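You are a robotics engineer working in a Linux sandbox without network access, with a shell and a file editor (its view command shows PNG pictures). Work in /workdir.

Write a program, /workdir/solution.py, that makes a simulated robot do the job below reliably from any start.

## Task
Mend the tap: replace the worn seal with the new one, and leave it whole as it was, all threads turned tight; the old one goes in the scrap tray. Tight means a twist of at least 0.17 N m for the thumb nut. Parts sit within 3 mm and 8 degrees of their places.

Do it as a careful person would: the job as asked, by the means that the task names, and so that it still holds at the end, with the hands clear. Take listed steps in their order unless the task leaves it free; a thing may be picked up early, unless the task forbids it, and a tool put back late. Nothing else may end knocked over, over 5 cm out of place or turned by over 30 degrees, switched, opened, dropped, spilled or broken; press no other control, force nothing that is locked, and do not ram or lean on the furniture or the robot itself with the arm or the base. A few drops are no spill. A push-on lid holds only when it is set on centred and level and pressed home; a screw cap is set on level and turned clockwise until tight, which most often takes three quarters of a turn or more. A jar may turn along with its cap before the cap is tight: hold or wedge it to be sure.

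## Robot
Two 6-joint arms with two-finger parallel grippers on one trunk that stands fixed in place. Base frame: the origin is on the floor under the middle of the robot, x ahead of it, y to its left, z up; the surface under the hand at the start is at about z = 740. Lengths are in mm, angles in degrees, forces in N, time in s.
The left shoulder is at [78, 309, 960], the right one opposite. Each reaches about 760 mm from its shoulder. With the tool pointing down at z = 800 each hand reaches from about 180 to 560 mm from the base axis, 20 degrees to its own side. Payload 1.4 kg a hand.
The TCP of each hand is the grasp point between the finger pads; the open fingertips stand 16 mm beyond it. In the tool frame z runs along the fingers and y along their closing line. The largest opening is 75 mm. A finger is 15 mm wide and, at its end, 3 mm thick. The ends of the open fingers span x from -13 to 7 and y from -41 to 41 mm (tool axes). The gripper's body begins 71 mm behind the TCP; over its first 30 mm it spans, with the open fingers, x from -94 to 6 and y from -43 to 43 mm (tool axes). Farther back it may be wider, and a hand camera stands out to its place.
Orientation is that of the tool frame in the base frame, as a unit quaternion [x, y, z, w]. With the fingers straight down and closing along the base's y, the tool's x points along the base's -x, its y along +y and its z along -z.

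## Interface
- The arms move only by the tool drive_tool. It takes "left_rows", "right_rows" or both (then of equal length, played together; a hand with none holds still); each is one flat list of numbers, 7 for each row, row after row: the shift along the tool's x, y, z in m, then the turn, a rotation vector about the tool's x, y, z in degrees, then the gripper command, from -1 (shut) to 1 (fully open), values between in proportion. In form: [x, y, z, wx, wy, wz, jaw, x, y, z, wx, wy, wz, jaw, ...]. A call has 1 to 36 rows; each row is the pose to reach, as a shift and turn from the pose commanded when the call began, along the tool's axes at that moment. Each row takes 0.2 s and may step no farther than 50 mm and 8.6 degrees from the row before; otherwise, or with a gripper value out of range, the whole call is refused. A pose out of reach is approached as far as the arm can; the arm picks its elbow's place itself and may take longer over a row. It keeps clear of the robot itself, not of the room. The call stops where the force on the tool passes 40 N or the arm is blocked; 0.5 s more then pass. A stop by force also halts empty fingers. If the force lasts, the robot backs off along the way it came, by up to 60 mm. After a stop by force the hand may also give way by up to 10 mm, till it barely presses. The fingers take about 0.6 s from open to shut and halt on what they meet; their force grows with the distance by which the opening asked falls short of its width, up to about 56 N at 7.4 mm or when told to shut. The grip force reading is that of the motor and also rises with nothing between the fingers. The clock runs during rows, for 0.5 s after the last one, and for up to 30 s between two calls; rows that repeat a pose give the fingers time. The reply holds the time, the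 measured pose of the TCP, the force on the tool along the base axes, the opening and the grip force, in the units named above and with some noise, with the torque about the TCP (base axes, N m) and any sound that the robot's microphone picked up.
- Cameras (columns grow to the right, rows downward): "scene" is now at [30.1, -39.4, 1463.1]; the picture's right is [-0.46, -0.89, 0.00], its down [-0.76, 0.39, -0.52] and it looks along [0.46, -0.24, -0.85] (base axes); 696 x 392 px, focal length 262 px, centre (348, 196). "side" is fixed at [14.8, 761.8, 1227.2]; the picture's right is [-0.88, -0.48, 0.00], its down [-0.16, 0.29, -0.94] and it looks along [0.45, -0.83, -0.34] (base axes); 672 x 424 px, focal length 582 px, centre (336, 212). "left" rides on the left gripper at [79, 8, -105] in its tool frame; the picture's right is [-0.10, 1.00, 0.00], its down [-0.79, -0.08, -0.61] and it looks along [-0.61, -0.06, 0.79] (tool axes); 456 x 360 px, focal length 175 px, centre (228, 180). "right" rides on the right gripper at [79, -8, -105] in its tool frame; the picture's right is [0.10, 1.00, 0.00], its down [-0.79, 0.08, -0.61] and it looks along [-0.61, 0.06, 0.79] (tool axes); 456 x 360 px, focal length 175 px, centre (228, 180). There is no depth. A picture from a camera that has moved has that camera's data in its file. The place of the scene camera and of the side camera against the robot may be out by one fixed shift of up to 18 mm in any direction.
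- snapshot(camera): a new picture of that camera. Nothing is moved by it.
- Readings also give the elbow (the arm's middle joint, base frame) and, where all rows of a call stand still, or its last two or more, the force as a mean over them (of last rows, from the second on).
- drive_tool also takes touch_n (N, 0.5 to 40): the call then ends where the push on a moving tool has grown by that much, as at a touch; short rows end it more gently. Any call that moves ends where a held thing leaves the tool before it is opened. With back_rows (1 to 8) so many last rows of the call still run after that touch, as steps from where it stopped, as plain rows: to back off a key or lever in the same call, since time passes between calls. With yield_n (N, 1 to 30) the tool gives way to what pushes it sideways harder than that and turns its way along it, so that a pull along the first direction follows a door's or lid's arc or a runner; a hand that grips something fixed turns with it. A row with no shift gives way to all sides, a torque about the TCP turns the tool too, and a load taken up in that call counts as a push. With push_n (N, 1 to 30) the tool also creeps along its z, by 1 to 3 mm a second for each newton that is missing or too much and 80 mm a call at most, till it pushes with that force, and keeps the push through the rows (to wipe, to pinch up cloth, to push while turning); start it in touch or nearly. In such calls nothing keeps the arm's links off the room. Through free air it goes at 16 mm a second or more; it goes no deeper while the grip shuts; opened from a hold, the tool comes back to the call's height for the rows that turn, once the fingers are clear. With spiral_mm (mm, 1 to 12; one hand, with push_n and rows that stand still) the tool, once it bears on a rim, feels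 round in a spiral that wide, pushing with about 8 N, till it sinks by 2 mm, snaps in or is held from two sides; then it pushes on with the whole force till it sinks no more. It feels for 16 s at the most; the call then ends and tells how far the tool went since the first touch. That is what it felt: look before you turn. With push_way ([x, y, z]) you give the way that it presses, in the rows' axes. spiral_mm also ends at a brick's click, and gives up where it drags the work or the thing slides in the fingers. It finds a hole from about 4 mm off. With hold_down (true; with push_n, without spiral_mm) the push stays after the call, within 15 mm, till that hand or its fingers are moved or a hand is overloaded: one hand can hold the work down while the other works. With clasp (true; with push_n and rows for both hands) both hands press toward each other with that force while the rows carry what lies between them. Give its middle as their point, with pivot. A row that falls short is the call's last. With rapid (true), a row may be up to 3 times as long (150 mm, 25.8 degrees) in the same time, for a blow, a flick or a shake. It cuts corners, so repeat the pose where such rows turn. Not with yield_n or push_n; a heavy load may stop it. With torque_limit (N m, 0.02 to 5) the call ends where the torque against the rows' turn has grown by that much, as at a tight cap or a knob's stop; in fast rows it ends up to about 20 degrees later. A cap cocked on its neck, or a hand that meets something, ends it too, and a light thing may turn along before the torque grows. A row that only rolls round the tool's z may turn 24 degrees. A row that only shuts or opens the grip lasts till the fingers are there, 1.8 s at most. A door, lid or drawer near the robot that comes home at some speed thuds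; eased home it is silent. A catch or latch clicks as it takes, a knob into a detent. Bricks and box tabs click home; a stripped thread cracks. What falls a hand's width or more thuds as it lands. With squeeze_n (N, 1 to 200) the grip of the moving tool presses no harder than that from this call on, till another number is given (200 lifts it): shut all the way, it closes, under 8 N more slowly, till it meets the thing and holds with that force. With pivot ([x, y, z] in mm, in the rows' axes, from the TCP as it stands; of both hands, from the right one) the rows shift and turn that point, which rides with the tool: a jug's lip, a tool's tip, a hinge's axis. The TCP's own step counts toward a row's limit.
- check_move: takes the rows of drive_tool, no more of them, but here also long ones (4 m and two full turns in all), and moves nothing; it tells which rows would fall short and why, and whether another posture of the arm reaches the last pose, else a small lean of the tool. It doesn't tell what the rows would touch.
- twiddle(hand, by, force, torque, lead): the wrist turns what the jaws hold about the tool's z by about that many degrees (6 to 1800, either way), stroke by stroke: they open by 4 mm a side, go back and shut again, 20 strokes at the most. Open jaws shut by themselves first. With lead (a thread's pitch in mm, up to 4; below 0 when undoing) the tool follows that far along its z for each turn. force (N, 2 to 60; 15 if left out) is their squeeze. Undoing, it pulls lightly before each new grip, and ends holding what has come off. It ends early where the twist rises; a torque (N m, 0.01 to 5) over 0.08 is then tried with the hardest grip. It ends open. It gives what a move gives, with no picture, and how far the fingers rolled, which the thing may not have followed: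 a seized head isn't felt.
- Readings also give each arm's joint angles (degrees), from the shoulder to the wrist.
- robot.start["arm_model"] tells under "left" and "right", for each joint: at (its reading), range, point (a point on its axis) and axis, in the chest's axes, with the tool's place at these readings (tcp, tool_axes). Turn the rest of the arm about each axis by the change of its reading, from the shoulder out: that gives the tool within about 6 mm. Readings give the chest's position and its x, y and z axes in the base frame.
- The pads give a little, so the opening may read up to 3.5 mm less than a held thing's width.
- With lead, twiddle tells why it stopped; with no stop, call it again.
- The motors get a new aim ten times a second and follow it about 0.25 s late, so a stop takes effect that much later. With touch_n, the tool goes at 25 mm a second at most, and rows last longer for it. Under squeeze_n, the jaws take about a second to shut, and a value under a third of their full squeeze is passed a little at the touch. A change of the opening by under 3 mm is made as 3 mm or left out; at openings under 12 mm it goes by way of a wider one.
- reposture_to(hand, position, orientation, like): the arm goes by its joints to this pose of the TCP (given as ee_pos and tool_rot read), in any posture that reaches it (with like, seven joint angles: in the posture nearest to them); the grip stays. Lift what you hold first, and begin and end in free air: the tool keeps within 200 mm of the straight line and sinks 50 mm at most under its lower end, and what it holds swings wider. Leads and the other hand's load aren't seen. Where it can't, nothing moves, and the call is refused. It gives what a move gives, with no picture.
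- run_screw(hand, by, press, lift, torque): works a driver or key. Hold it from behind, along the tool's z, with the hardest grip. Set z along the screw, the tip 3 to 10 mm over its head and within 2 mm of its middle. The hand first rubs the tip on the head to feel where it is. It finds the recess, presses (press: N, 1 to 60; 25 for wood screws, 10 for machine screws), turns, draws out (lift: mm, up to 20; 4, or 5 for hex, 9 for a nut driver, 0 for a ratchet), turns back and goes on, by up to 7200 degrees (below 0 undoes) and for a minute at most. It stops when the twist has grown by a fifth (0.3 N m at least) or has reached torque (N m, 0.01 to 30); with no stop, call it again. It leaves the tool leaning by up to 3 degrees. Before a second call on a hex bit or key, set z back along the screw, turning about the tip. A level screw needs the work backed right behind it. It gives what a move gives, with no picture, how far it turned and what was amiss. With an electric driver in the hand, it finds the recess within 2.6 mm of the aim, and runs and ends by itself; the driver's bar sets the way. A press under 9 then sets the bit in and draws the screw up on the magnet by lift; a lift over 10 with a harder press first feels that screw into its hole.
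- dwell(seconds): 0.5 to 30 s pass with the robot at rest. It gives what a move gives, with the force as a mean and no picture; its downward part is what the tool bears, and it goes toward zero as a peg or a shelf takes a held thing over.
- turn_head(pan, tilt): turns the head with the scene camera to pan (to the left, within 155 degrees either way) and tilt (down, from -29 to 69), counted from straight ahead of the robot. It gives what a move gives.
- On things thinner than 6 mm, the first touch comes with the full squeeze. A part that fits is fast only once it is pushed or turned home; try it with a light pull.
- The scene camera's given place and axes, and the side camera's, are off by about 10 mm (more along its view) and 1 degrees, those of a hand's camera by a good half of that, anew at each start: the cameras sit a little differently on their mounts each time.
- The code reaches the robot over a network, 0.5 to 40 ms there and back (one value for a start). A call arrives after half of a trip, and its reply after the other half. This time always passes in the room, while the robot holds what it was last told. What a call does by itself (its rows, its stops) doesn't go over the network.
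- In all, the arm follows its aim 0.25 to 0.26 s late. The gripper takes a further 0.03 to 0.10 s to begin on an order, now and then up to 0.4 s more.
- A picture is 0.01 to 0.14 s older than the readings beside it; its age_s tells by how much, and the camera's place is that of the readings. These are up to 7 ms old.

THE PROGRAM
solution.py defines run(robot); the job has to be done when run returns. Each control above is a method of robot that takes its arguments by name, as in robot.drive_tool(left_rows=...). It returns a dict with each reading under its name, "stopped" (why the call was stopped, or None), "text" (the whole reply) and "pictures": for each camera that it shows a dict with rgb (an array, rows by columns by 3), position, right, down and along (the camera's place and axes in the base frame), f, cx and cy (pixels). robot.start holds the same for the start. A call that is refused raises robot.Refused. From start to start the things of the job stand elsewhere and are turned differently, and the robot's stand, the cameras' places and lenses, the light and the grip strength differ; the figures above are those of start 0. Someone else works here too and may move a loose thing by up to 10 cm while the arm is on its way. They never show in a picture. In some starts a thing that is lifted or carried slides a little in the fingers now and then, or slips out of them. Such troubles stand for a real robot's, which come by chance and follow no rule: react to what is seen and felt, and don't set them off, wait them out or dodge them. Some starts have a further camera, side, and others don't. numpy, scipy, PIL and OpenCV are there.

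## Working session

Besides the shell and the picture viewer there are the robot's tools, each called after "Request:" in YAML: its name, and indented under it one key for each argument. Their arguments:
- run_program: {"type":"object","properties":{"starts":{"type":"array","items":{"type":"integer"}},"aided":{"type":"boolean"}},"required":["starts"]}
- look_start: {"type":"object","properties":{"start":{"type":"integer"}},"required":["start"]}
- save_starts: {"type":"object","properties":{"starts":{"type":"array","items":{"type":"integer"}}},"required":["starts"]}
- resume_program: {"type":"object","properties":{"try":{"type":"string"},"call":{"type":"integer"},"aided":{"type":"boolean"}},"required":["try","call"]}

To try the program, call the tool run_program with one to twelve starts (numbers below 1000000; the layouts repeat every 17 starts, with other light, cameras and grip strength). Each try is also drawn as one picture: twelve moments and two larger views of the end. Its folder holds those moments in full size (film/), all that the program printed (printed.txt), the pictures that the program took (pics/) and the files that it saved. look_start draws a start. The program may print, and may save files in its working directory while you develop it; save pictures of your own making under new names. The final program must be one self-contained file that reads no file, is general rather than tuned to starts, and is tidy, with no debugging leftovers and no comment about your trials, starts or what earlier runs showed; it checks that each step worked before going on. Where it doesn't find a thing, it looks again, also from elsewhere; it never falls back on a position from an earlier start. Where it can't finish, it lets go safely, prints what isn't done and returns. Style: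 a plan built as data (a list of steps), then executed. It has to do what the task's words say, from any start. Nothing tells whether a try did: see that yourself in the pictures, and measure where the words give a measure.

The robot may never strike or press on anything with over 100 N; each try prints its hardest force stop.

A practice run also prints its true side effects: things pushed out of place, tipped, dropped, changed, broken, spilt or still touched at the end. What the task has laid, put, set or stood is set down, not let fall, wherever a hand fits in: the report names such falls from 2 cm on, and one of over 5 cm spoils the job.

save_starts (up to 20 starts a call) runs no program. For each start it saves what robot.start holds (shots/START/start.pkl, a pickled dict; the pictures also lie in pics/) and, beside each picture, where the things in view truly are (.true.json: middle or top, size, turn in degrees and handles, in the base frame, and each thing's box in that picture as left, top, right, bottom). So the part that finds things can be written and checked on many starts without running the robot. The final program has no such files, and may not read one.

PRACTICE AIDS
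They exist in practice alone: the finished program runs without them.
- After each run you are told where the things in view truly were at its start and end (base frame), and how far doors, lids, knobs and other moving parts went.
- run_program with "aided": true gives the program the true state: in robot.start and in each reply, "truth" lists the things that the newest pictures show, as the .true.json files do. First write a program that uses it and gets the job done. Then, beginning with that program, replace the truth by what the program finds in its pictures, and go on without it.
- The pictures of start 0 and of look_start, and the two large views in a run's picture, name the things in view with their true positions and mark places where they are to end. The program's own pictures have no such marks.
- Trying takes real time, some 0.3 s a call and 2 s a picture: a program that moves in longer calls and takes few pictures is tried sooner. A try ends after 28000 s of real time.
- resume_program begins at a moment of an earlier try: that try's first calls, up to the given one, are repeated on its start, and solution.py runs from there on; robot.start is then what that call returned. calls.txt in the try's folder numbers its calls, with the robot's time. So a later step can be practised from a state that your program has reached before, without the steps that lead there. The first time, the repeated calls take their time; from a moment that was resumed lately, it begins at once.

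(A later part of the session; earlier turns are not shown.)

```bash
cd /workdir && cat src/a_geo.py src/b_shapes.py
```

```text
"""Mend the filling tap: strip it down to the seal, swap the seal, build it up again and tighten it.

Lengths are in mm and angles in degrees. The work is planned in the stand's frame: its origin lies on the
board under the middle of the tap, z is up, the studs stand along y and the lever is on the side of -x.
The arms are soft and misread their place, so every pose that matters comes from the hand cameras, by
fitting the edges of simple solids to the pictures.
"""
import itertools
from dataclasses import dataclass

import cv2
import numpy as np
from scipy.ndimage import gaussian_filter1d
from scipy.spatial.transform import Rotation


class Trouble(Exception):
    """A step did not work."""


# ---------------------------------------------------------------- poses

UP = np.array([0.0, 0.0, 1.0])


def pose(p=(0, 0, 0), R=None):
    T = np.eye(4)
    T[:3, 3] = p
    if R is not None:
        T[:3, :3] = R
    return T


def inv(T):
    return pose(-T[:3, :3].T @ T[:3, 3], T[:3, :3].T)


def apply(T, P):
    return np.asarray(P, float) @ T[:3, :3].T + T[:3, 3]


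def rot(v):
    return cv2.Rodrigues(np.radians(np.asarray(v, float)))[0]


def rotvec(R):
    return Rotation.from_matrix(R[:3, :3]).as_rotvec(degrees=True)


def nudge(T, d, about=None):
    """T turned by d[3:] about a point and shifted by d[:3], all in the outer frame."""
    about = T[:3, 3] if about is None else np.asarray(about, float)
    R = rot(d[3:])
    return pose(R @ (T[:3, 3] - about) + about + d[:3], R @ T[:3, :3])


def gap(A, B):
    """The nudge that takes B to A."""
    return np.r_[A[:3, 3] - B[:3, 3], rotvec(A[:3, :3] @ B[:3, :3].T)]


def between(poses, step, turn):
    """Poses along straight lines from the first of them through the others, in steps no longer than these."""
    for A, B in zip(poses, poses[1:]):
        d = gap(B, A)
        pieces = int(max(norm(d[:3]) / step, norm(d[3:]) / turn)) + 1
        yield from (nudge(A, d * (k + 1) / pieces) for k in range(pieces))


def raised(T, dz):
    return pose(T[:3, 3] + dz * UP, T[:3, :3])


def flat(x, y, z=0.0, yaw=0.0):
    return pose((x, y, z), rot(yaw * UP))


def yaw_of(T):
    return np.degrees(np.arctan2(-T[0, 1], T[1, 1]))


def lean_of(T):
    return np.degrees(np.arccos(np.clip(T[2, 2], -1, 1)))


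def hand_pose(point, yaw, tilt):
    """The fingers down at a point, closing level, reaching out by tilt toward the heading yaw."""
    return pose(point, rot(yaw * UP) @ rot((0, 180 - tilt, 0)))


def wrapped(angle):
    return (angle + 180) % 360 - 180


def both(R):
    """A turn of axes, for shifts and turns alike."""
    return np.kron(np.eye(2), R[:3, :3])


def norm(v):
    return np.linalg.norm(v, axis=-1)


# ---------------------------------------------------------------- shapes

def oblong(hx, hy, r=0.0, at=(0, 0), n=5):
    corners = np.array([(1, 1), (-1, 1), (-1, -1), (1, -1)], float)
    if r == 0:
        return corners * (hx, hy) + at
    arcs = np.radians(90 * np.arange(4)[:, None] + np.linspace(0, 90, n))
    rounded = (corners * (hx - r, hy - r))[:, None] + r * np.stack([np.cos(arcs), np.sin(arcs)], -1)
    return rounded.reshape(-1, 2) + at


def disc(r, at=(0, 0), n=32):
    a = np.arange(n) * 2 * np.pi / n
    return np.c_[np.cos(a), np.sin(a)] * r * (0.5 + 0.5 / np.cos(np.pi / n)) + at


class Solid:
    """A convex prism or frustum. cue tells how its outline looks in a picture, crease how its inner edges do."""

    def __init__(self, outline, z0, z1, cue=None, crease=None, top=None, T=None, step=3.0, foot=True, rim=True,
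                 name=''):
        self.cue, self.crease, self.name = cue, crease, name
        n = len(outline)
        lo = np.c_[outline, np.full(n, z0)]
        hi = np.c_[outline if top is None else top, np.full(n, z1)]
        after = np.roll(np.arange(n), -1)
        sides = np.cross(lo[after] - lo, hi - lo)
        normals = np.vstack([sides / norm(sides)[:, None], UP, -UP])
        anchors = np.vstack([lo, hi[0], lo[0]])
        edges = [(hi[i], hi[after[i]], i, n) for i in range(n) if rim]
        edges += [(lo[i], lo[after[i]], i, n + 1) for i in range(n) if foot]
        edges += [(lo[i], hi[i], (i - 1) % n, i) for i in range(n) if z1 - z0 > 3]
        points, tangents, faces = [], [], []
        for a, b, face, other in edges:
            k = max(1, round(norm(b - a) / step))
            points.append(a + (b - a) * ((np.arange(k) + 0.5) / k)[:, None])
            tangents += [(b - a) / norm(b - a)] * k
            faces += [(face, other)] * k
        T = np.eye(4) if T is None else T
        self.points, self.corners = apply(T, np.vstack(points)), apply(T, np.vstack([lo, hi]))
        self.tangents, self.normals = np.array(tangents) @ T[:3, :3].T, normals @ T[:3, :3].T
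        self.faces = np.array(faces)
        self.offsets = (self.normals * apply(T, anchors)).sum(1)
        self.sharp = (self.normals[self.faces[:, 0]] * self.normals[self.faces[:, 1]]).sum(1) < 0.6
        self.middle = self.corners.mean(0)
        self.radius = norm(self.corners - self.middle).max()

    def hides(self, eye, P, margin=-0.3):
        """Which of the points P lie behind this solid, grown by margin, as seen from eye."""
        hidden = np.zeros(len(P), bool)
        rays = P - eye
        near = norm(np.cross(rays, self.middle - eye)) < (self.radius + 3 + margin) * norm(rays)
        slope = rays[near] @ self.normals.T
        with np.errstate(divide='ignore', invalid='ignore'):
            t = (self.offsets + margin - self.normals @ eye) / slope
        enter, leave = np.where(slope < 0, t, -np.inf).max(1), np.where(slope > 0, t, np.inf).min(1)
        hidden[near] = (enter < leave) & (enter < 1) & (leave > 0)
        return hidden

    def distance(self, P):
        return (P @ self.normals.T - self.offsets).max(1)


def spot(r, z, cue, at=(0, 0), name=''):
    """A round mark or opening in a top face."""
    return Solid(disc(r, at, 24), z - 0.1, z + 0.01, cue, foot=False, name=name)


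STUDS = [(0, 46.0), (0, -46.0)]
STUD_TOP = 104.0
SIDEWAYS = pose(R=rot((0, -90, 0)))

BOARD = [Solid(oblong(130, 350), -12, 0, 'green', step=10, name='board')]
STAND = [
    Solid(oblong(55.2, 75.2, 3.5, n=3), 2.8, 16, 'on green', name='base'),
    Solid(oblong(5, 40.4, at=(-43.1, 0)), 17.9, 18, 'light', 'light', foot=False, name='label'),
    Solid(disc(16), 16, 36),
    Solid(oblong(23.2, 56.2, 8), 36, 46.1, 'any', 'any', name='low'),
    Solid(disc(21.5), 46, 48),
    *(Solid(disc(2.8, at, 12), 48, STUD_TOP, 'any', foot=False, name='stud') for at in STUDS),
]
TRAY = [Solid(oblong(40.9, 49.9, 9), 0, 27.5, 'red', top=oblong(45.5, 54.5, 9), name='tray')]
NUT = [Solid(disc(7, n=12), 0, 5), Solid(disc(12.2), 5, 16, 'any', rim=False, name='knurl'),
       spot(12.1, 16, 'brass', name='top'), spot(3, 16, 'dark', name='spot')]
FLANGE = [
    Solid(oblong(23.2, 56.2, 8), 0.7, 9.7, 'any', 'any', name='plate'),
    Solid(disc(14), 9, 14, 'any', foot=False, name='collar'),
    Solid(disc(9), 14, 58, 'any', foot=False, name='nozzle'),
    *(spot(3.1, 9.7, 'dark', at, name='hole') for at in STUDS),
]
BODY = [
    Solid(disc(23.5), 0, 34.4, 'any', 'any', foot=False, name='cyl'),
    spot(7.1, 34.4, 'dark', name='bore'),
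    Solid(disc(7, (18.5, 0), 12), 20, 28.5, T=SIDEWAYS),
    Solid(disc(5.5, (18.5, 0), 6), 28.5, 34.5, T=SIDEWAYS),
    Solid(oblong(1, 19, at=(-29.5, -11)), 11.5, 25.9, 'any', name='arm'),
    Solid(oblong(2.8, 29.1, at=(-29.5, -58.4)), 10.8, 26.8, 'red', name='lever'),
    *(Solid(oblong(9, 16.5, 4, at=(0, y), n=3), 9.6, 25.7, 'any', 'any', name='ear') for y in (39.7, -39.7)),
    *(Solid(disc(7, at, 20), 0, 34.3, 'any', 'any', foot=False, name='sleeve') for at in STUDS),
    *(spot(3.6, 34.3, 'dark', at, name='hole') for at in STUDS),
]
NEW_SEAL = [Solid(disc(18.1), 0, 11.6, 'any', 'any', name='ring'), spot(9.5, 11.6, 'any', name='bore')]
WORN_SEAL = [Solid(disc(18.1), 0, 11.6, 'brass', 'any', foot=False, name='ring'), spot(9.5, 11.6, 'any', name='bore')]

# The hand's frame has the tool's axes and lies at the middle of the pads' ends, a little past the TCP.
PADS = pose((-4, 0, 9))
# Sections of a finger in the tool's frame: z, back x, front x, thickness.
FINGER = [(16, -7.5, 2.9, 2.5), (8, -15.3, 3.0, 4.2), (-2, -22.8, 3.2, 5.7), (-14, -30.1, 3.3, 8.5),
          (-30, -38.8, 3.5, 15.3), (-50, -70.0, 3.8, 23.4), (-66, -90.0, 4.0, 30.0)]
FINGERTIP = 17.5  # how far past the TCP a finger touches


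def fingers(opening):
    solids = []
    for side in (1, -1):
        cuts = [oblong((front - back) / 2, t / 2, at=((front + back) / 2, side * (opening + t) / 2))
                for _, back, front, t in FINGER]
        for i in range(len(FINGER) - 1):
            solids.append(Solid(cuts[i + 1], FINGER[i + 1][0], FINGER[i][0], 'dark' if i < 4 else None, top=cuts[i],
                                T=inv(PADS), step=1.5, foot=False, rim=i == 0))
    return solids + [Solid(oblong(52, 62, at=(-44, 0)), -130, -58, T=inv(PADS), step=15)]


def hand_cloud(opening):
    """Points all over the fingers, the front of the gripper and the camera, in the hand's frame."""
    sections = np.array(FINGER[::-1])
    points = []
    for z in np.linspace(-66, FINGERTIP, 22):
        back, front, t = (np.interp(z, sections[:, 0], column) for column in sections[:, 1:].T)
        points += [(x, side * (opening / 2 + y), z) for x in np.linspace(back, front, int((front - back) / 6) + 2)
                   for y in (0, t / 2, t) for side in (1, -1)]
    points += itertools.product(range(-96, 9, 8), range(-64, 65, 8), [-68])
    points += itertools.product(range(55, 112, 8), range(-32, 33, 8), range(-135, -86, 12))
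    return apply(inv(PADS), points)


class Relief:
    """The height of what stands on the board, with each thing grown sideways by a margin."""

    def __init__(self, parts, margin):
        self.height = np.zeros((400, 600), np.float32)
        blocks = [apply(part.pose, solid.corners) for part in parts for solid in part.solids]
        for corners in sorted(blocks, key=lambda c: c[:, 2].max()):
            cv2.fillConvexPoly(self.height, cv2.convexHull(self.cells(corners)[:, ::-1].copy()), corners[:, 2].max())
        self.height = cv2.dilate(self.height, cv2.getStructuringElement(cv2.MORPH_ELLIPSE, (margin + 1,) * 2))

    def cells(self, P):
        size = np.array(self.height.shape)
        return np.clip(np.rint(P[:, :2] / 2 + size // 2), 0, size - 1).astype(np.int32)

    def under(self, P):
        return self.height[tuple(self.cells(P).T)]

    def room(self, P):
        return (P[:, 2] - self.under(P)).min()
```

```bash
cd /workdir && cat src/c_vision.py
```

```text
# ---------------------------------------------------------------- pictures

# Weights of red, green and blue that fall from the inside of an outline to its outside.
CUES = {'green': (-0.5, 1, -0.5), 'on green': (0.5, -1, 0.5), 'red': (1, -0.7, -0.3), 'brass': (0.8, 0.1, -0.9),
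        'light': (0.4, 0.3, 0.3), 'dark': (-0.4, -0.3, -0.3)}


class Picture:
    def __init__(self, data):
        self.rgb = np.asarray(data['rgb'])
        self.image = self.rgb.astype(np.float32)
        self.focal = float(data['f'])
        self.centre = np.array([data['cx'], data['cy']], float) - 0.5
        axes = np.column_stack([data['right'], data['down'], data['along']])
        self.read = pose(data['position'], Rotation.from_matrix(axes).as_matrix())
        self.size = np.array(self.rgb.shape[1::-1])

    def project(self, P):
        return self.focal * P[..., :2] / np.maximum(P[..., 2:], 1e-3) + self.centre

    def ray(self, uv):
        uv = np.asarray(uv, float)
        return np.concatenate([(uv - self.centre) / self.focal, np.ones(uv.shape[:-1] + (1,))], -1)

    def shows(self, P, margin=3):
        uv = self.project(P)
        return (P[..., 2] > 25) & (uv > margin).all(-1) & (uv < self.size - 1 - margin).all(-1)

    def sample(self, uv):
        uv = uv.astype(np.float32)
        return cv2.remap(self.image, uv[..., 0], uv[..., 1], cv2.INTER_CUBIC, borderMode=cv2.BORDER_REPLICATE)


def unhidden(P, groups, margin):
    """Which points of the camera's frame no solid hides; groups holds (solids, pose in the camera's frame)."""
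    free = np.ones(len(P), bool)
    for solids, T in groups:
        back = inv(T)
        local = apply(back, P)
        for solid in solids:
            free[free] = ~solid.hides(back[:3, 3], local[free], margin)
    return free


def outline(pic, solids, T, others=()):
    """The edge points that a thing at T in the camera's frame shows, with their outward normals in the picture."""
    eye = inv(T)[:3, 3]
    points, tangents, middles, cues, who = [], [], [], [], []
    for solid in solids:
        front = (solid.normals @ eye > solid.offsets)[solid.faces]
        for chosen, cue in ((front[:, 0] != front[:, 1], solid.cue), (front.all(1) & solid.sharp, solid.crease)):
            if cue:
                points.append(solid.points[chosen])
                tangents.append(solid.tangents[chosen])
                middles.append(np.tile(solid.middle, (chosen.sum(), 1)))
                cues += [cue] * chosen.sum()
                who += [solid.name] * chosen.sum()
    points = np.vstack(points)
    P = apply(T, points)
    seen = pic.shows(P)
    seen[seen] = unhidden(P[seen], [(solids, T)], -0.3)
    seen[seen] = unhidden(P[seen], others, 0.8)
    planes = np.cross(P, np.vstack(tangents) @ T[:3, :3].T)
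    planes *= -np.sign((planes * apply(T, np.vstack(middles))).sum(1))[:, None]
    edges = dict(point=points, uv=pic.project(P), cue=np.array(cues), who=np.array(who),
                 normal=planes[:, :2] / np.maximum(norm(planes[:, :2]), 1e-9)[:, None])
    return {key: value[seen] for key, value in edges.items()}


def seek(pic, edges, reach):
    """How far along each normal the likeliest edge lies, in pixels, and how clear it is (0 to 1)."""
    t = np.arange(-reach - 2, reach + 2.01, 0.5)
    line = edges['uv'][:, None] + edges['normal'][:, None] * t[:, None]
    along = (edges['normal'][:, ::-1] * (1, -1))[:, None]
    profile = sum(pic.sample(line + k * along) for k in (-1, 0, 1)) / 3
    fall = -2 * gaussian_filter1d(profile, 1.3, axis=1, order=1)
    strength = norm(fall) / 1.7
    for cue, weights in CUES.items():
        strength[edges['cue'] == cue] = fall[edges['cue'] == cue] @ weights
    strength = strength[:, 3:-3] / np.sqrt(np.maximum(profile.mean((1, 2)), 25) / 100)[:, None]
    t, mid = t[4:-4], strength[:, 1:-1]
    peak = (mid >= strength[:, :-2]) & (mid > strength[:, 2:]) & (mid > 2)
    merit = np.where(peak, np.sqrt(np.abs(mid)) * np.exp(-0.5 * (t / (0.8 * reach)) ** 2), 0)
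    best, rows = merit.argmax(1), np.arange(len(merit))
    a, b, c = (strength[rows, best + k] for k in range(3))
    found = merit.max(1) > 0
    offset = t[best] + 0.25 * (a - c) / np.minimum(a - 2 * b + c, -1e-6)
    return np.where(found, offset, 0), np.where(found, np.minimum(b / 8, 1), 0)


def sensitivity(pic, P, normals, about):
    """How far each edge point moves along its normal for a nudge about a point."""
    g = np.c_[normals, -(normals * P[:, :2]).sum(1) / P[:, 2]] * (pic.focal / P[:, 2:])
    return np.c_[g, np.radians(np.cross(P - about, g))]


class Fit:
    """The pose of a thing in a camera's frame, from its edges and from a guess with the covariance spread.

    Nudges are taken about the thing's origin. score is the share of its visible edges that were found.
    """

    def __init__(self, pic, solids, guess, spread, others=(), start=np.zeros(6)):
        self.T, self.score, self.gain = nudge(guess, start), 0.0, np.zeros((6, 6))
        edges = outline(pic, solids, self.T, others)
        self.count = len(edges['uv'])
        if self.count < 8:
            return
        J = sensitivity(pic, apply(guess, edges['point']), edges['normal'], guess[:3, 3])
        doubt = (1.2 if start.any() else 3) * np.sqrt(np.percentile((J @ spread * J).sum(1), 80))
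        belief = np.linalg.inv(spread)
        for reach in [r for r in (30, 22, 16, 11, 8, 6, 4) if r < doubt] + [3, 3, 2, 2]:
            edges = outline(pic, solids, self.T, others)
            coloured = edges['cue'] != 'any'
            if reach > 5 and coloured.sum() > 20:
                edges = {key: value[coloured] for key, value in edges.items()}
            if len(edges['uv']) < 8:
                self.score = 0.0
                return
            offset, clear = seek(pic, edges, reach)
            goal = edges['uv'] + edges['normal'] * offset[:, None]
            for scale in reach * np.array([0.5, 0.35, 0.25, 0.25]):
                P = apply(self.T, edges['point'])
                miss = ((goal - pic.project(P)) * edges['normal']).sum(1)
                J = sensitivity(pic, P, edges['normal'], self.T[:3, 3])
                weight = 0.25 * clear / (scale * (1 + (miss / scale) ** 2)) ** 2
                self.gain = J.T @ (J * weight[:, None])
                pull = J.T @ (weight * miss) + belief @ gap(guess, self.T)
                self.T = nudge(self.T, np.linalg.solve(self.gain + belief, pull))
            self.score = np.mean((clear > 0.3) & (np.abs(miss) < 0.8))
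            self.count = len(miss)


def best_fit(pic, solids, guess, spread, others=()):
    """The best of the fits that begin at the guess and round it, since a fit may halt at the wrong edges."""
    best = Fit(pic, solids, guess, spread, others)
    variances, axes = np.linalg.eigh(spread[:3, :3])
    for variance, axis, far in [(v, a, far) for v, a in zip(variances, axes.T) for far in (1.5, -1.5) if v > 1]:
        if best.score < 0.88:
            fit = Fit(pic, solids, guess, spread, others, far * spread[:, :3] @ axis / np.sqrt(variance))
            best = fit if fit.score > best.score + 0.02 and fit.count > 0.7 * best.count else best
    return best


def spread_of(sigmas, axes):
    """The covariance of a nudge with these errors along and about the given axes."""
    return both(axes) @ np.diag(np.square(sigmas)) @ both(axes).T
```

```bash
cd /workdir && cat src/d_arm.py src/e_rig.py
```

```text
# ---------------------------------------------------------------- arms

PLAY = np.array([0.18, 0.08, 0.03, 0.02, 0.07, 0.07])  # how far each link trails its motor's reading
FRICTION = np.array([0.32, 1.15, 0.75, 0.65, 0.6, 0.55]) + PLAY  # how far each link trails its command
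SLIP = np.array([0.12, 0.16, 0.2, 0.2, 0.12, 0.15])  # how unevenly each joint comes to rest
STIFFNESS = np.array([80.0, 50, 100, 9.5, 8.5, 10])  # N m a radian
LAG = np.array([0, 0, 0, 0.6, 0.6, 0.6])  # by how many rows the wrist follows later than the arm
SHOULDER = np.eye(6)[1]
WIDEST = 75.0


class Arm:
    """One arm: its kinematics, and moves in the board's frame that lead each joint by its friction."""

    def __init__(self, rig, side, index):
        start = rig.robot.start
        model = start['arm_model'][side]
        chest = pose(start['chest position'], np.transpose(start['chest axes']))
        self.rig, self.robot, self.side = rig, rig.robot, side
        self.sign = 1 if side == 'left' else -1
        self.errors = slice(6 * index, 6 * index + 6)
        self.used = [i for i, (low, high) in enumerate(model['range']) if high > low]
        self.zero = np.array(model['at'])[self.used]
        self.limits = np.array(model['range'])[self.used]
        self.pivots = apply(chest, np.array(model['point'])[self.used])
        axes = np.array(model['axis'])[self.used] @ chest[:3, :3].T
        self.axes = axes / norm(axes)[:, None]
        tool_axes = Rotation.from_matrix(np.transpose(model['tool_axes'])).as_matrix()
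        self.home = chest @ pose(model['tcp'], tool_axes) @ PADS
        self.q, self.slack = np.array(start[side + '_joint angles'], float)[self.used], np.zeros(6)
        self.note(start)
        self.command = self.forward(self.q)[0]
        self.mount_read = inv(Picture(start['pictures'][side]).read) @ self.forward(self.q)[0]
        self.mount, self.mount_score = self.mount_read, 0.0
        self.trail = np.c_[np.zeros(6), FRICTION, np.ones(6)]  # each joint's sag, friction and give under load
        self.trail_spread = np.array([np.diag([0.4, 0.25 * f, 0.25]) ** 2 for f in FRICTION])
        self.way, self.turned = np.zeros(6), self.q
        self.load = 0.0
        self.jaw = WIDEST
        self.travel = np.zeros(6)

    # ---- kinematics in the base frame

    def forward(self, q):
        """The hand's pose at these joint angles, and its nudge for a degree of each joint."""
        T, axes, pivots = np.eye(4), [], []
        for axis, pivot, angle in zip(self.axes, self.pivots, q - self.zero):
            axes.append(T[:3, :3] @ axis)
            pivots.append(apply(T, pivot))
            R = rot(axis * angle)
            T = T @ pose(pivot - R @ pivot, R)
        T = T @ self.home
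        return T, np.c_[np.radians(np.cross(axes, T[:3, 3] - pivots)), axes].T

    def inverse(self, goal, q):
        """The joint angles near q that reach the goal, or None."""
        for _ in range(40):
            T, J = self.forward(q)
            miss = gap(goal, T)
            if norm(miss) < 0.02:
                inside = (q > self.limits[:, 0] + 3) & (q < self.limits[:, 1] - 3)
                return q if inside.all() and q[2] > 22 else None
            step = np.linalg.solve(J.T @ J + 1e-3 * np.eye(6), J.T @ miss)
            q = q + step * min(1, 15 / np.abs(step).max())
        return None

    def read(self, motors):
        self.q = np.clip(self.q, motors - PLAY, motors + PLAY)
        self.slack = self.q - motors

    def note(self, reply):
        q = np.array(reply[self.side + '_joint angles'], float)[self.used]
        T, J = self.forward(q)
        tcp = (T @ inv(PADS))[:3, 3]
        fine = J[:3].T @ np.linalg.solve(J[:3] @ J[:3].T + 10 * np.eye(3), reply[self.side + '_ee_pos'] - tcp)
        self.read(q + fine)
        self.opening = float(reply[self.side + '_opening'])
        self.force = np.array(reply[self.side + '_force'], float)
        self.torque = np.array(reply[self.side + '_torque'], float)

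    # ---- poses in the board's frame

    @property
    def error(self):
        return self.rig.state[self.errors]

    def pose_at(self, q):
        return inv(self.rig.board) @ self.forward(q + self.error)[0]

    @property
    def pose(self):
        return self.pose_at(self.q)

    def joints(self, T, near=None):
        """The readings at which the hand truly is at T, or None."""
        near = np.array([-self.heading(T), 35, 80, 35, 90, 0]) if near is None else near + self.error
        q = self.inverse(self.rig.board @ T, near)
        return None if q is None else q - self.error

    def reaches(self, *poses):
        """Whether the hand gets to all these poses with the elbow well bent."""
        return all(q is not None and q[2] > 38 for q in map(self.joints, poses))

    def offset(self, T):
        return T[:2, 3] - apply(inv(self.rig.board), self.pivots[0])[:2]

    def heading(self, T):
        """The direction from the arm's base to a pose."""
        return np.degrees(np.arctan2(*self.offset(T)[::-1]))

    # ---- moves

    def burden(self, q, way):
        """For each joint, what its sag, its friction and its give are multiplied by."""
        levers = np.degrees(self.forward(q)[1][2]) / 1000
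        strain = 1 + SHOULDER * 1.5 * (np.abs(levers) - 0.45)
        return np.c_[np.ones(6), way * strain, np.degrees(levers * self.load / STIFFNESS)]

    def drive(self, q, way):
        """The command that draws the joints to q, each coming this way."""
        return q + (self.burden(q, way) * self.trail).sum(1)

    def learn(self, command, moved):
        """Improve what is known of the joints from where they came to rest in free air, or stuck."""
        surprise = np.clip(command - self.drive(self.q, self.way), -1, 1)
        stuck = ~moved & (surprise * self.way > 0.2)
        self.trail_spread[stuck, 0, 0] += 0.3 * surprise[stuck] ** 2
        for j in np.flatnonzero(moved | stuck):
            h, P = self.burden(self.q, self.way)[j], self.trail_spread[j]
            gain = P @ h / (h @ P @ h + SLIP[j] ** 2)
            self.trail[j] += gain * surprise[j]
            P -= np.outer(gain, h @ P)

    def send(self, commands, jaws, **options):
        """Play joint commands with these openings as rows."""
        rows, last, pace = [], self.command, 3 if options.get('rapid') else 1
        for q, jaw in zip(commands, jaws):
            T = self.forward(q)[0]
            d = gap(T, last)
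            pieces = int(max(norm(d[:3]) / 46, norm(d[3:]) / 8.5) / pace) + 1
            rows += [(nudge(last, d * (k + 1) / pieces), jaw) for k in range(pieces)]
            last = T
        for first in range(0, len(rows), 36):
            frame, numbers = PADS @ inv(self.command), []
            for T, jaw in rows[first:first + 36]:
                step = frame @ T @ inv(PADS)
                numbers += [*(step[:3, 3] / 1000), *rotvec(step), 2 * jaw / WIDEST - 1]
            before = self.q
            reply = self.robot.drive_tool(**{self.side + '_rows': [float(x) for x in numbers]}, **options)
            self.note(reply)
            self.command, self.jaw = T, jaw
            self.travel += np.abs(self.q - before)
            self.trail_spread[:, 0, 0] += np.minimum(0.004 * norm(self.q - before), 0.25) ** 2
            if reply['stopped']:
                self.way = np.zeros(6)
                self.command = self.forward(self.q - self.slack)[0]
                self.trail_spread[:, 0, 0] += 1
                raise Trouble(f"the {self.side} hand was stopped: {reply['stopped']}")

    def reset(self, T):
        """Go by the joints to a pose in the base frame; from then on the commanded pose is known."""
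        tcp = T @ inv(PADS)
        like = np.zeros(7)
        like[self.used] = self.q
        self.note(self.robot.reposture_to(hand=self.side, position=tcp[:3, 3].tolist(), like=like.tolist(),
                                          orientation=Rotation.from_matrix(tcp[:3, :3]).as_quat().tolist()))
        self.command, self.way = T, np.zeros(6)

    def route(self, poses, step, turn, since):
        """Joint angles along straight lines through the poses."""
        path, q = [], since
        for T in between([self.pose_at(since), *poses], step, turn):
            q = self.joints(T, q)
            if q is None:
                raise Trouble(f'the {self.side} hand cannot reach its goal')
            path.append(q)
        return path

    def lead(self, path, since):
        """The commands that draw the joints along a path against friction and lag, and then hold its end."""
        commands, at, around = [], since, [since, *path, path[-1]]
        for last, q, coming in zip(around, path, around[2:]):
            moves = np.abs(q - at) > 0.15
            way = np.where(moves, np.sign(q - at), self.way)
            self.turned = np.where(way != self.way, at, self.turned)
            self.way, at = way, np.where(moves, q, at)
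            commands.append(self.drive(q, way) + LAG * (coming - last) / 2)
        return commands + [self.drive(path[-1], self.way)]

    def move(self, *poses, step=25.0, turn=5.0, jaw=None, free=True):
        """Move through the poses, pausing at each; free tells that the hand ends in free air."""
        before, since, commands = self.q, self.q, []
        for path in self.legs(poses, step, turn):
            commands += self.lead(path, since)
            since = path[-1]
        commands.append(commands[-1])
        self.send(commands, [self.jaw if jaw is None else jaw] * len(commands))
        self.q = self.q - (self.way != 0) * (self.slack + self.way * PLAY)
        if free:
            self.learn(commands[-1], ((self.q - self.turned) * self.way > 0.4) & (np.abs(self.q - before) > 0.4))

    def legs(self, poses, step, turn):
        paths = []
        for T in poses:
            paths.append(self.route([T], step, turn, paths[-1][-1] if paths else self.q))
        return paths

    def swung(self, T, rise):
        """Where the hand gets from T when the shoulder alone lifts it by rise."""
        q = self.joints(T, self.q)
        if q is None:
            raise Trouble(f'the {self.side} hand cannot reach its goal')
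        return self.pose_at(q + SHOULDER * rise / self.forward(q)[1][2, 1])

    def dip(self, depth):
        """Lower the hand by the shoulder alone, which keeps it on a known line."""
        self.way = SHOULDER.copy()
        fall = -SHOULDER * depth / self.forward(self.q)[1][2, 1]
        self.send([self.drive(self.q + share * fall, self.way) for share in (0.25, 0.5, 0.75, 1, 1)], [self.jaw] * 5)

    def grip(self, jaw, **options):
        """Set the fingers while the joints rest in the middle of their friction."""
        self.way = np.zeros(6)
        self.send([self.drive(self.q, 0)] * 3, [self.jaw, jaw, jaw], **options)

    def settle(self, goal, within, height, yaw=2.0, point=(0, 0, 0), tries=6):
        """Bring a point of the hand to where it is at the goal, moving as few joints as will do."""
        scale = 1 / np.array([within, within, height, 1.2, 1.2, yaw])
        offset = pose(point)
        urge = np.zeros(6)
        for _ in range(tries):
            miss = gap(goal @ offset, self.pose @ offset) * scale
            if max(norm(miss[:2]), abs(miss[2]), norm(miss[3:5]), abs(miss[5])) < 1:
                return True
            J = both(inv(self.rig.board)) @ self.forward(self.q + self.error)[1]
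            J[:3] += np.radians(np.cross(J[3:].T, self.pose[:3, :3] @ offset[:3, 3])).T
            J *= scale[:, None]
            choices = []
            for joints in map(list, itertools.chain(*(itertools.combinations(range(6), n) for n in range(1, 7)))):
                step = np.zeros(6)
                step[joints] = np.linalg.lstsq(J[:, joints], miss, rcond=None)[0]
                cost = norm(miss - J @ step) ** 2 + np.sum((J * SLIP)[:, joints] ** 2)
                choices.append((cost, tuple(step)))
            step = np.array(min(choices)[1])
            before, way = self.q, np.sign(step)
            urge = np.where(way == self.way, urge, 0)
            self.way, self.turned = way, before
            command = self.drive(self.q + step + way * urge, way)
            self.send([command] * 3, [self.jaw] * 3)
            moved = (self.q - before) * way
            self.learn(command, moved > 0.25)
            urge = np.where((way != 0) & (moved < 0.08), urge + 0.2, 0)
        return False


# ---------------------------------------------------------------- what is known

@dataclass
class Kind:
    """How a sort of thing looks and how it is taken."""
    solids: list
    size: float  # its footprint in square mm
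    turns: int  # after how many degrees it looks the same again; 0 if it is round
    tint: str = None  # the colour of its top
    point: tuple = (0, 0, 0)  # the point of it that comes between the pads
    pad: tuple = (0, 0, 0)  # the point of the hand that comes there
    floor: float = 0  # how far the fingertips stay above its underside
    sides: tuple = None  # the only headings from which it can be taken
    width: float = 0
    gape: float = 0
    squeeze: float = 200
    weight: float = 0
    parking: tuple = (-80, 130)  # where it is best put aside, on the left half of the board

    @property
    def height(self):
        return max(solid.corners[:, 2].max() for solid in self.solids)

    def hold(self, yaw, tilt):
        """The hand's pose in the thing's frame."""
        hand = hand_pose(self.point, yaw, tilt) @ inv(pose(self.pad))
        lowest = apply(hand @ inv(PADS), [(x, 0, FINGERTIP) for x in FINGER[0][1:3]])[:, 2].min()
        return raised(hand, max(0, self.floor - lowest))


SEAL_GRIP = dict(pad=(1.7, 0, 7), floor=4.5, width=36, gape=52, squeeze=40)
KINDS = {
    'stand': Kind(STAND, 16500, 180),
    'tray': Kind(TRAY, 9000, 180),
    'nut': Kind(NUT, 450, 0, 'brass', (0, 0, 11), floor=2.5, width=24, gape=42, squeeze=45, weight=0.4, parking=(-90, 175)),
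    'flange': Kind(FLANGE, 5000, 180, None, (0, 0, 38), width=18, gape=42, weight=3.0, parking=(75, 140)),
    'body': Kind(BODY, 3200, 360, None, (-5.5, 0, 18), sides=(90, -90), width=58, gape=WIDEST, weight=3.6, parking=(0, 145)),
    'new seal': Kind(NEW_SEAL, 750, 0, 'white', **SEAL_GRIP),
    'worn seal': Kind(WORN_SEAL, 750, 0, 'brass', **SEAL_GRIP),
}


class Part:
    """A loose thing. Its place is its pose in the frame of its holder: a hand, a part or (None) the board.

    home is its pose in the whole tap, entry the height at which it meets the studs or its seat.
    """

    def __init__(self, name, kind, place, holder=None, home=None, entry=None):
        self.name, self.kind, self.solids = name, KINDS[kind], KINDS[kind].solids
        self.place, self.holder, self.home, self.entry = place, holder, home, entry

    @property
    def pose(self):
        return self.place if self.holder is None else self.holder.pose @ self.place

    @property
    def gripped(self):
        return isinstance(self.holder, Arm) and self.holder.opening > self.kind.width - 8

    def put(self, T, holder):
        self.place, self.holder = T if holder is None else inv(holder.pose) @ T, holder


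class Rig:
    """The arms, the parts, and a Kalman filter over the joints' reading errors, the board and the stand."""

    BOARD_AT, STAND_AT = slice(12, 16), slice(16, 19)

    def __init__(self, robot):
        self.robot = robot
        self.state = np.zeros(19)
        self.spread = np.diag(np.square(np.r_[np.tile([1.0, 2, 3, 3, 2, 2], 2), 12, 12, 10, 2, 1, 1, 0.5]))
        self.arms = self.left, self.right = Arm(self, 'left', 0), Arm(self, 'right', 1)
        self.stand = Part('stand', 'stand', np.eye(4))
        self.tray = Part('tray', 'tray', None)
        parts = [self.stand, self.tray, Part('new seal', 'new seal', None, None, flat(0, 0, 46), 48.5)]
        parts += [Part(name, kind, home, self.stand, home, entry) for name, kind, home, entry in [
            ('worn seal', 'worn seal', flat(0, 0, 46), 48.5), ('body', 'body', flat(0, 0, 50), STUD_TOP),
            ('flange', 'flange', flat(0, 0, 84), STUD_TOP), ('left nut', 'nut', flat(*STUDS[0], 93), STUD_TOP),
            ('right nut', 'nut', flat(*STUDS[1], 93), STUD_TOP)]]
        self.parts = {part.name: part for part in parts}

    def believe(self, state):
        self.state = state
        x, y, yaw = state[self.STAND_AT]
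        self.stand.place = flat(x, y, 0, yaw)

    @property
    def board(self):
        return flat(*self.state[self.BOARD_AT])

    def view(self, arm):
        """The board's pose in the frame of a hand's camera."""
        return arm.mount @ inv(arm.pose)

    def others(self, *but):
        return [part for part in self.parts.values() if part not in but and part.place is not None]

    def things(self, view, *but):
        """What may hide something in a picture."""
        return ([(part.solids, view @ part.pose) for part in self.others(*but)]
                + [(fingers(arm.opening), view @ arm.pose) for arm in self.arms])

    def snapshot(self, camera):
        return Picture(self.robot.snapshot(camera=camera)['pictures'][camera])

    def sight(self, pic, arm, part):
        """Correct the filter by the edges of the stand or (None) of the board."""
        def expected():
            return self.view(arm) if part is None else self.view(arm) @ part.pose

        guess, state, J = expected(), self.state, np.zeros((6, 19))
        for i in [*range(19)[arm.errors], *range(12, 19)]:
            self.believe(state + 0.01 * np.eye(19)[i])
            J[:, i] = gap(expected(), guess) / 0.01
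        self.believe(state)
        spread = J @ self.spread @ J.T + np.diag([0.01] * 3 + [0.001] * 3)
        fit = best_fit(pic, BOARD if part is None else part.solids, guess, spread, self.things(self.view(arm), part))
        if fit.score > 0.5:
            kalman = self.spread @ J.T @ np.linalg.inv(spread)
            for _ in range(3):
                self.believe(self.state + kalman @ gap(fit.T, expected()))
            after = np.linalg.inv(np.linalg.inv(spread) + 0.3 * fit.gain)
            self.spread = self.spread - kalman @ (spread - after) @ kalman.T
        return fit

    def look(self, arm):
        """Take a picture with a hand's camera and learn from it where the hand truly is."""
        pic = self.snapshot(arm.side)
        arm.read(arm.inverse(pic.read @ arm.mount_read, arm.q))
        drift = np.minimum(0.03 * arm.travel, 0.8) + 0.1 * np.minimum(arm.travel + 0.5, 1.2)
        arm.travel = np.zeros(6)
        state, spread, trials = self.state, self.spread, []
        for doubt, shove, cost in (0, 0.1, 0), (0.7, 0.1, 0.02), (0.7, 5, 0.06):
            self.believe(state)
            self.spread = spread.copy()
            self.spread[arm.errors, arm.errors] += np.diag((doubt + drift) ** 2)
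            self.spread[self.STAND_AT, self.STAND_AT] += np.diag([1, 1, 0.25]) * shove ** 2
            fits = [self.sight(pic, arm, part) for part in (None, self.stand)]
            score = sum(fit.score * fit.count for fit in fits) / max(sum(fit.count for fit in fits), 1)
            trials.append((score - cost, self.state, self.spread, fits))
            if score > 0.82:
                break
        pic.score, state, self.spread, pic.fits = max(trials, key=lambda trial: trial[0])
        self.believe(state)
        return pic

    def calibrate(self, arm, pic):
        """Find where the wide open fingers are in the camera's frame; gives the score."""
        spread = spread_of([3, 3, 3, 0.4, 0.4, 0.4], np.eye(3))
        shifts = itertools.product((0, -8, 8), (0, -6, 6), (0, -10, 10))
        fits = [Fit(pic, fingers(WIDEST), pose(shift) @ arm.mount_read, spread) for shift in shifts]
        best = max(fits, key=lambda fit: fit.score)
        best = Fit(pic, fingers(WIDEST), pose(best.T[:3, 3], arm.mount_read[:3, :3]), spread)
        if best.score > arm.mount_score - 0.05:
            arm.mount, arm.mount_score = best.T, best.score
            arm.travel += 10
        return best.score

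    def locate(self, part, pic, view, guess, spread, method=best_fit):
        """Fit a part near a guess with this covariance, both in the board's frame; gives its pose and the score."""
        others = self.things(view, part, self.tray if part.holder is self.tray else None)
        fit = method(pic, part.solids, view @ guess, both(view) @ spread @ both(view).T, others)
        T = inv(view) @ fit.T
        return T, fit.score * min(fit.count / 20, 1) * tinted(pic, part, fit.T)

    def patches(self, pic, view, *but):
        """Where the board is seen covered by something that is not known: the middle and the area of each patch."""
        grid = np.stack(np.mgrid[-126:127:3, -345:346:3, 0:1], -1)[:, :, 0].astype(float)
        P = apply(view, grid.reshape(-1, 3))
        seen = pic.shows(P)
        seen[seen] = unhidden(P[seen], self.things(view, *but), 1 + 1.5 * norm(view[:3, 3]) / pic.focal)
        if seen.sum() < 500:
            return []
        green = greenness(pic.sample(pic.project(P).reshape(*grid.shape[:2], 2)))
        seen = seen.reshape(green.shape)
        count, labels = cv2.connectedComponents(np.uint8(seen & (green < 0.5 * np.median(green[seen]))))
        return [(grid[labels == k].mean(0), 9 * (labels == k).sum()) for k in range(1, count)]

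    def search(self, part, pic, view):
        """Look all over the board for a part; gives its likeliest pose and the score."""
        kind, eye = part.kind, inv(view)[:3, 3]
        riders = [other for other in self.others() if other.holder is part]
        best = None, 0.0
        for middle, area in self.patches(pic, view, part, *riders):
            if 0.3 * kind.size < area < 12 * kind.size:
                x, y, _ = middle + (eye - middle) * 0.4 * min(kind.height, 30) / eye[2]
                doubt = 0.12 * np.sqrt(area) + 2
                spread = np.diag(np.square([doubt, doubt, 1, 0.2, 0.2, 12 if kind.turns else 0.01]))
                for yaw in range(0, kind.turns or 1, 30):
                    best = max(best, self.locate(part, pic, view, flat(x, y, 0, yaw), spread, Fit), key=lambda b: b[1])
        return best


def greenness(rgb):
    return np.log((np.maximum(rgb[..., 1], 0) + 6) / (np.maximum(rgb[..., 0], 0) + 6))


def tinted(pic, part, T):
    """Whether the top of a round part at T in the camera's frame has its colour."""
    if part.kind.tint is None:
        return True
    ring = np.c_[disc(0.38 * part.kind.width), np.full(32, part.kind.height)]
    red, green, blue = np.median(pic.sample(pic.project(apply(T, ring))[None])[0], 0)
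    return (red > 1.35 * blue) == (part.kind.tint == 'brass') and red > 0.75 * green and red > 35
```

```bash
cd /workdir && cat src/f_hands.py
```

```text
# ---------------------------------------------------------------- taking and putting

CARRY = 118.0  # the height at which a part clears the studs
SWINGS = np.array([0, 15, -15, 30, -30, 45, -45, 60, -60, 75, -75])


class Lost(Trouble):
    """A part is not where it was believed to be."""

    def __init__(self, part):
        super().__init__(f'the {part.name} is not where it was')
        self.part = part


class Hands(Rig):
    """Finding, taking, carrying and setting down."""

    # ---- finding

    def resting(self, arm):
        return hand_pose((290, arm.sign * 380, 970), 0, 10)

    def rest(self, arm):
        self.travel(arm, inv(self.board) @ self.resting(arm))

    def overview(self, pan=0, tilt=50):
        """A picture of the head camera, and the board's pose in that camera's frame."""
        self.robot.turn_head(pan=pan, tilt=tilt)
        pic = self.snapshot('scene')
        rows, columns = np.nonzero((greenness(pic.image) > 0.25) & (pic.image[..., 1] > 1.1 * pic.image[..., 2]))
        rays = pic.ray(np.c_[columns, rows]) @ pic.read[:3, :3].T
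        P = pic.read[:2, 3] + rays[:, :2] * (BENCH - pic.read[2, 3]) / np.minimum(rays[:, 2:], -0.01)
        P = P[(P[:, 0] > 100) & (norm(P) < 1000)]
        if len(P) < 3000:
            raise Trouble('the board is not in sight')
        P = P[(np.abs(P - np.median(P, 0)) < (220, 520)).all(1)]
        view = inv(pic.read) @ flat(*np.percentile(P, (1, 99), 0).mean(0), BENCH)
        fit = Fit(pic, BOARD, view, spread_of([20, 30, 12, 1, 1, 3], view))
        if fit.score < 0.5:
            raise Trouble('the board is not recognised')
        return pic, fit.T

    def find(self, part, pic, view):
        """Look in a picture for a part that stands on the board; gives whether it is there."""
        T, score = self.search(part, pic, view)
        if score < 0.58:
            return False
        yaw = wrapped(2 * yaw_of(T)) / 2 if part.kind.turns == 180 else yaw_of(T)
        part.put(flat(*T[:2, 3], 0, yaw), None)
        if part is self.stand:
            self.state[self.STAND_AT] = *T[:2, 3], yaw
            self.spread[self.STAND_AT] = self.spread[:, self.STAND_AT] = 0
            self.spread[self.STAND_AT, self.STAND_AT] = np.diag([4, 2, 1])
        return True

    def find_fallen(self, part, pic, view):
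        """Look whether a part has fallen into its place in the tap, or into the tray."""
        if part.home is None:
            return False
        for holder, place, doubt in (self.stand, part.home, (0.5, 0.5, 4)), (self.tray, flat(0, 0, TRAY_FLOOR), (12, 15, 1)):
            part.holder, part.place = holder, place
            T, score = self.locate(part, pic, view, part.pose, np.diag(np.square([*doubt, 0.2, 0.2, 0.2])))
            if score > 0.75:
                part.put(flat(*T[:3, 3], yaw_of(T)), holder)
                return True
        part.holder = part.place = None
        return False

    def seek(self, part):
        """Look for a part everywhere: with the head, then with each hand from several places."""
        for arm in self.arms:
            self.rest(arm)
        if self.find(part, *self.overview()):
            return
        for arm in self.arms:
            for x, y, yaw in ((-60, 110, -30), (-70, 190, 0), (-70, 270, 0), (-90, 40, 0)):
                hand = hand_pose((x, arm.sign * y, 170), arm.sign * yaw, 15)
                if arm.reaches(hand) and self.load_of(arm) is None:
                    self.travel(arm, hand, WIDEST)
                    pic = self.look(arm)
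                    if self.find(part, pic, self.view(arm)) or self.find_fallen(part, pic, self.view(arm)):
                        return
            self.rest(arm)
        raise Trouble(f'the {part.name} is nowhere to be seen')

    def observe(self, part, arm, doubt):
        """Look at a part that is not in the hand; gives how far it is from where it was believed to be."""
        pic, before = self.look(arm), part.pose
        if pic.score < 0.45:
            raise Lost(self.stand)
        if part.holder is self.stand:
            doubt = min(doubt, 0.7)
        spread = np.diag(np.square([doubt, doubt, 0.6, 0.2, 0.2, doubt if part.kind.turns else 0.01]))
        T, score = self.locate(part, pic, self.view(arm), before, spread)
        if score >= 0.55:
            part.put(flat(*T[:3, 3], yaw_of(T)), part.holder)
        elif part.holder is not self.stand and not self.find(part, pic, self.view(arm)):
            raise Lost(part)
        return norm(gap(part.pose, before)[[0, 1, 5]])

    def inspect(self, part, slide=2.0, z=None):
        """See how a part lies in the fingers; z is the height of its underside, where it rests on something."""
        arm = part.holder
        self.check_hold(part)
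        pic, fits = self.look(arm), []
        for doubt, cost in (slide, 0), (6.0, 0.05):
            spread = spread_of([doubt, 0.7, doubt, 0.8, 1.5 * doubt, 0.8], arm.pose)
            spread[5, 5] += doubt ** 2 if part.kind.turns else 0
            lever = np.eye(6)
            lever[:3, 3:] = np.radians(np.cross(np.eye(3), part.pose[:3, 3] - arm.pose[:3, 3])).T
            spread, guess = lever @ spread @ lever.T, part.pose
            if z is not None:
                gain = spread[2] / (spread[2, 2] + 0.1)
                guess, spread = nudge(guess, gain * (z - guess[2, 3])), spread - np.outer(gain, spread[2])
            T, score = self.locate(part, pic, self.view(arm), guess, spread)
            fits.append((score - cost, T))
            if score > 0.85:
                break
        score, T = max(fits, key=lambda fit: fit[0])
        if score > 0.55:
            part.put(T, arm)

    def check_hold(self, part):
        if not part.gripped:
            raise Lost(part)

    # ---- planning

    def holds(self, part, arms, tilts):
        """The ways to take a part where it is, the easiest first: an arm, and its hand's pose in the part's frame."""
        T, kind, options = part.pose, part.kind, []
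        relief, cloud = Relief(self.others(part), 6), hand_cloud(kind.gape)
        for arm in arms:
            ahead = arm.heading(T) - yaw_of(T)
            for yaw, tilt in itertools.product(kind.sides or ahead + SWINGS, tilts):
                effort = abs(tilt - 20) / 10 + abs(wrapped(yaw - ahead)) / 40 + norm(arm.offset(T)) / 40
                options.append((effort, arm, kind.hold(yaw, tilt)))
        for _, arm, hold in sorted(options, key=lambda option: option[0]):
            if self.workable(arm, T, hold, relief, cloud):
                yield arm, hold

    def workable(self, arm, T, hold, relief, cloud, swing=100):
        """Whether the open hand has room round a part at T, and reaches it there and high above it."""
        hand = T @ hold
        return (abs(wrapped(yaw_of(hand) - arm.heading(hand))) < swing and relief.room(apply(hand, cloud)) > 0.5
                and arm.reaches(hand, raised(hand, CARRY - T[2, 3])))

    def spots(self, part, near):
        """Free places on the board for a part, the best first."""
        points = np.vstack([solid.points[::4] for solid in part.solids])
        tight, wide = (Relief(self.others(part), margin) for margin in (18, 40))
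        options = []
        for x, y in itertools.product(range(-90, 91, 15), range(-315, 316, 15)):
            for yaw in (0, 90, -90) if part.kind.turns else (0,):
                P = apply(flat(x, y, 0, yaw), points)
                if (np.abs(P[:, :2]) < (112, 332)).all() and not tight.under(P).any():
                    crowding = 120 * np.mean(wide.under(P) > 0)
                    options.append((norm(np.subtract((x, y), near)) + crowding + abs(yaw) / 3, (x, y, 0, yaw)))
        return [flat(*spot) for _, spot in sorted(options)]

    def fitting(self, part, arm, hold, goals, relief, swing=100, yaws=None):
        """The first of the goals at which a part in this hold can be put; a round part is turned to suit the hand."""
        cloud = hand_cloud(part.kind.gape)
        for goal in goals:
            turns = np.array(yaws or arm.heading(goal) + SWINGS) - yaw_of(goal @ hold)
            for turn in [0] if part.kind.turns else turns:
                if self.workable(arm, goal @ flat(0, 0, 0, turn), hold, relief, cloud, swing):
                    return goal @ flat(0, 0, 0, turn)
        return None

    def plan(self, part, goals, tilts=range(10, 41, 5), yaws=None, ignore=None):
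        """An arm, a hold and a goal for moving a part, or None; goals holds the poses to choose from for each arm."""
        relief = Relief(self.others(part, ignore), 6)
        holds = list(itertools.islice(self.holds(part, goals, tilts), 40))
        for swing, (arm, hold) in itertools.product((65, 100), holds):
            goal = self.fitting(part, arm, hold, goals[arm], relief, swing, yaws)
            if goal is not None:
                return arm, hold, goal
        return None

    # ---- moving

    def load_of(self, arm):
        return next((part for part in self.parts.values() if part.holder is arm), None)

    def travel(self, arm, goal, jaw=None):
        """Go up, across and down to a pose, high enough to clear all that stands on the board."""
        start, load = arm.pose, self.load_of(arm)
        if norm(gap(goal, start)) < 15 and jaw is None:
            return arm.move(goal, step=8)
        cloud = np.vstack([hand_cloud(max(arm.opening, jaw or 0))]
                          + [apply(load.place, solid.points) for solid in (load.solids if load else [])])
        aside = hand_pose((-90, arm.sign * 150, 0), -20 * arm.sign, 25)
        for margin, vias in itertools.product((12, 6), ([], [aside])):
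            relief = Relief(self.others(load), margin)
            for z in np.arange(min(start[2, 3], goal[2, 3]), 240, 10):
                way = [raised(T, max(0, z - T[2, 3])) for T in (start, *vias, goal)]
                if all(relief.room(apply(T, cloud)) > 0.7 * margin for T in [way[0], *between(way, 10, 5)]):
                    try:
                        arm.legs([*way, goal], 25, 10)
                    except Trouble:
                        break
                    if z > start[2, 3] + 1:
                        arm.move(way[0], step=15)
                    return arm.move(*way[1:], *[goal][:int(z > goal[2, 3] + 1)], jaw=jaw)
        raise Trouble(f'the {arm.side} hand finds no free way')

    def call_up(self, arm):
        """Send the other hand out of the way."""
        other = self.right if arm is self.left else self.left
        if norm(gap(self.board @ other.pose, self.resting(other))[:3]) > 50:
            self.rest(other)

    def take(self, part, arm, hold):
        """Take hold of a part and lift it free; gives False, with nothing touched, if it is found to have moved."""
        kind = part.kind
        self.call_up(arm)
        self.travel(arm, raised(part.pose @ hold, kind.height - hold[2, 3] + 28), kind.gape)
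        if self.observe(part, arm, 6) > 15:
            return False
        arm.move(raised(part.pose @ hold, kind.height - hold[2, 3] + 14), step=10)
        if self.observe(part, arm, 2) > 8:
            return False
        arm.settle(raised(part.pose @ hold, kind.height - hold[2, 3] + 14), 2.5, 3)
        arm.move(raised(part.pose @ hold, 4), step=6, free=False)
        if self.observe(part, arm, 2) > 8:
            return False
        arm.settle(arm.swung(part.pose @ hold, 4), 1.0, 1.5)
        arm.settle(part.pose @ hold, 1.5, 0.9, tries=3)
        arm.grip(0, squeeze_n=kind.squeeze)
        if abs(arm.opening - kind.width + 2) > 5:
            raise Trouble(f'the fingers missed the {part.name}')
        mounted, z = part.holder is self.stand, part.pose[2, 3]
        part.put(part.pose, arm)
        part.place[1, 3] -= apply(part.place, kind.point)[1]
        self.inspect(part, 1.5, z)
        self.lift(part, part.entry + 10 if mounted else z + 20)
        return True

    def lift(self, part, z):
        """Draw a held part straight up to a height, pulling harder while it stays."""
        arm = part.holder
        goal = raised(arm.pose, z - part.pose[2, 3])
        for pull in (0, 2, 4, 7, 10):
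            arm.load = part.kind.weight + pull
            arm.move(goal, step=4, free=False)
            self.check_hold(part)
            if part.pose[2, 3] > z - 7:
                arm.load = part.kind.weight
                return arm.move(raised(goal, 4), step=4)
        raise Trouble(f'the {part.name} does not come free')

    def release(self, part, holder, jaw=None):
        """Let go of a part where it rests, and rise off it."""
        arm = part.holder
        arm.load = 0.0
        arm.grip(jaw or part.kind.gape)
        part.put(flat(*part.pose[:3, 3], yaw_of(part.pose)), holder)
        arm.move(raised(arm.pose, part.pose[2, 3] + part.kind.height + 18 - arm.pose[2, 3]), step=8)

    def set_down(self, part, goal, holder=None):
        """Carry a held part to a level pose, lower it till it rests and let go."""
        arm = part.holder
        self.inspect(part)
        self.travel(arm, raised(goal, 20) @ inv(part.place))
        self.inspect(part)
        arm.move(raised(goal, 5) @ inv(part.place), step=5, free=False)
        arm.load = 0.0
        arm.move(raised(goal, -2.5) @ inv(part.place), step=2.5, free=False)
        self.check_hold(part)
        self.release(part, holder)
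        part.place[2, 3] = goal[2, 3]
        self.observe(part, arm, 4)


    def withdraw(self, arm):
        """Raise a hand clear of the work, with the part that it holds if that is free."""
        part = self.load_of(arm)
        if part is not None and part.gripped:
            try:
                return self.lift(part, max(CARRY, part.pose[2, 3]))
            except Lost:
                pass
            except Trouble:
                self.release(part, self.stand)
        arm.load = 0.0
        arm.grip(np.clip(arm.opening + 10 * (arm.jaw == 0), NUT_GAPE, WIDEST))
        if arm.pose[2, 3] < 150:
            arm.move(raised(arm.pose, 160 - arm.pose[2, 3]), step=10)
```

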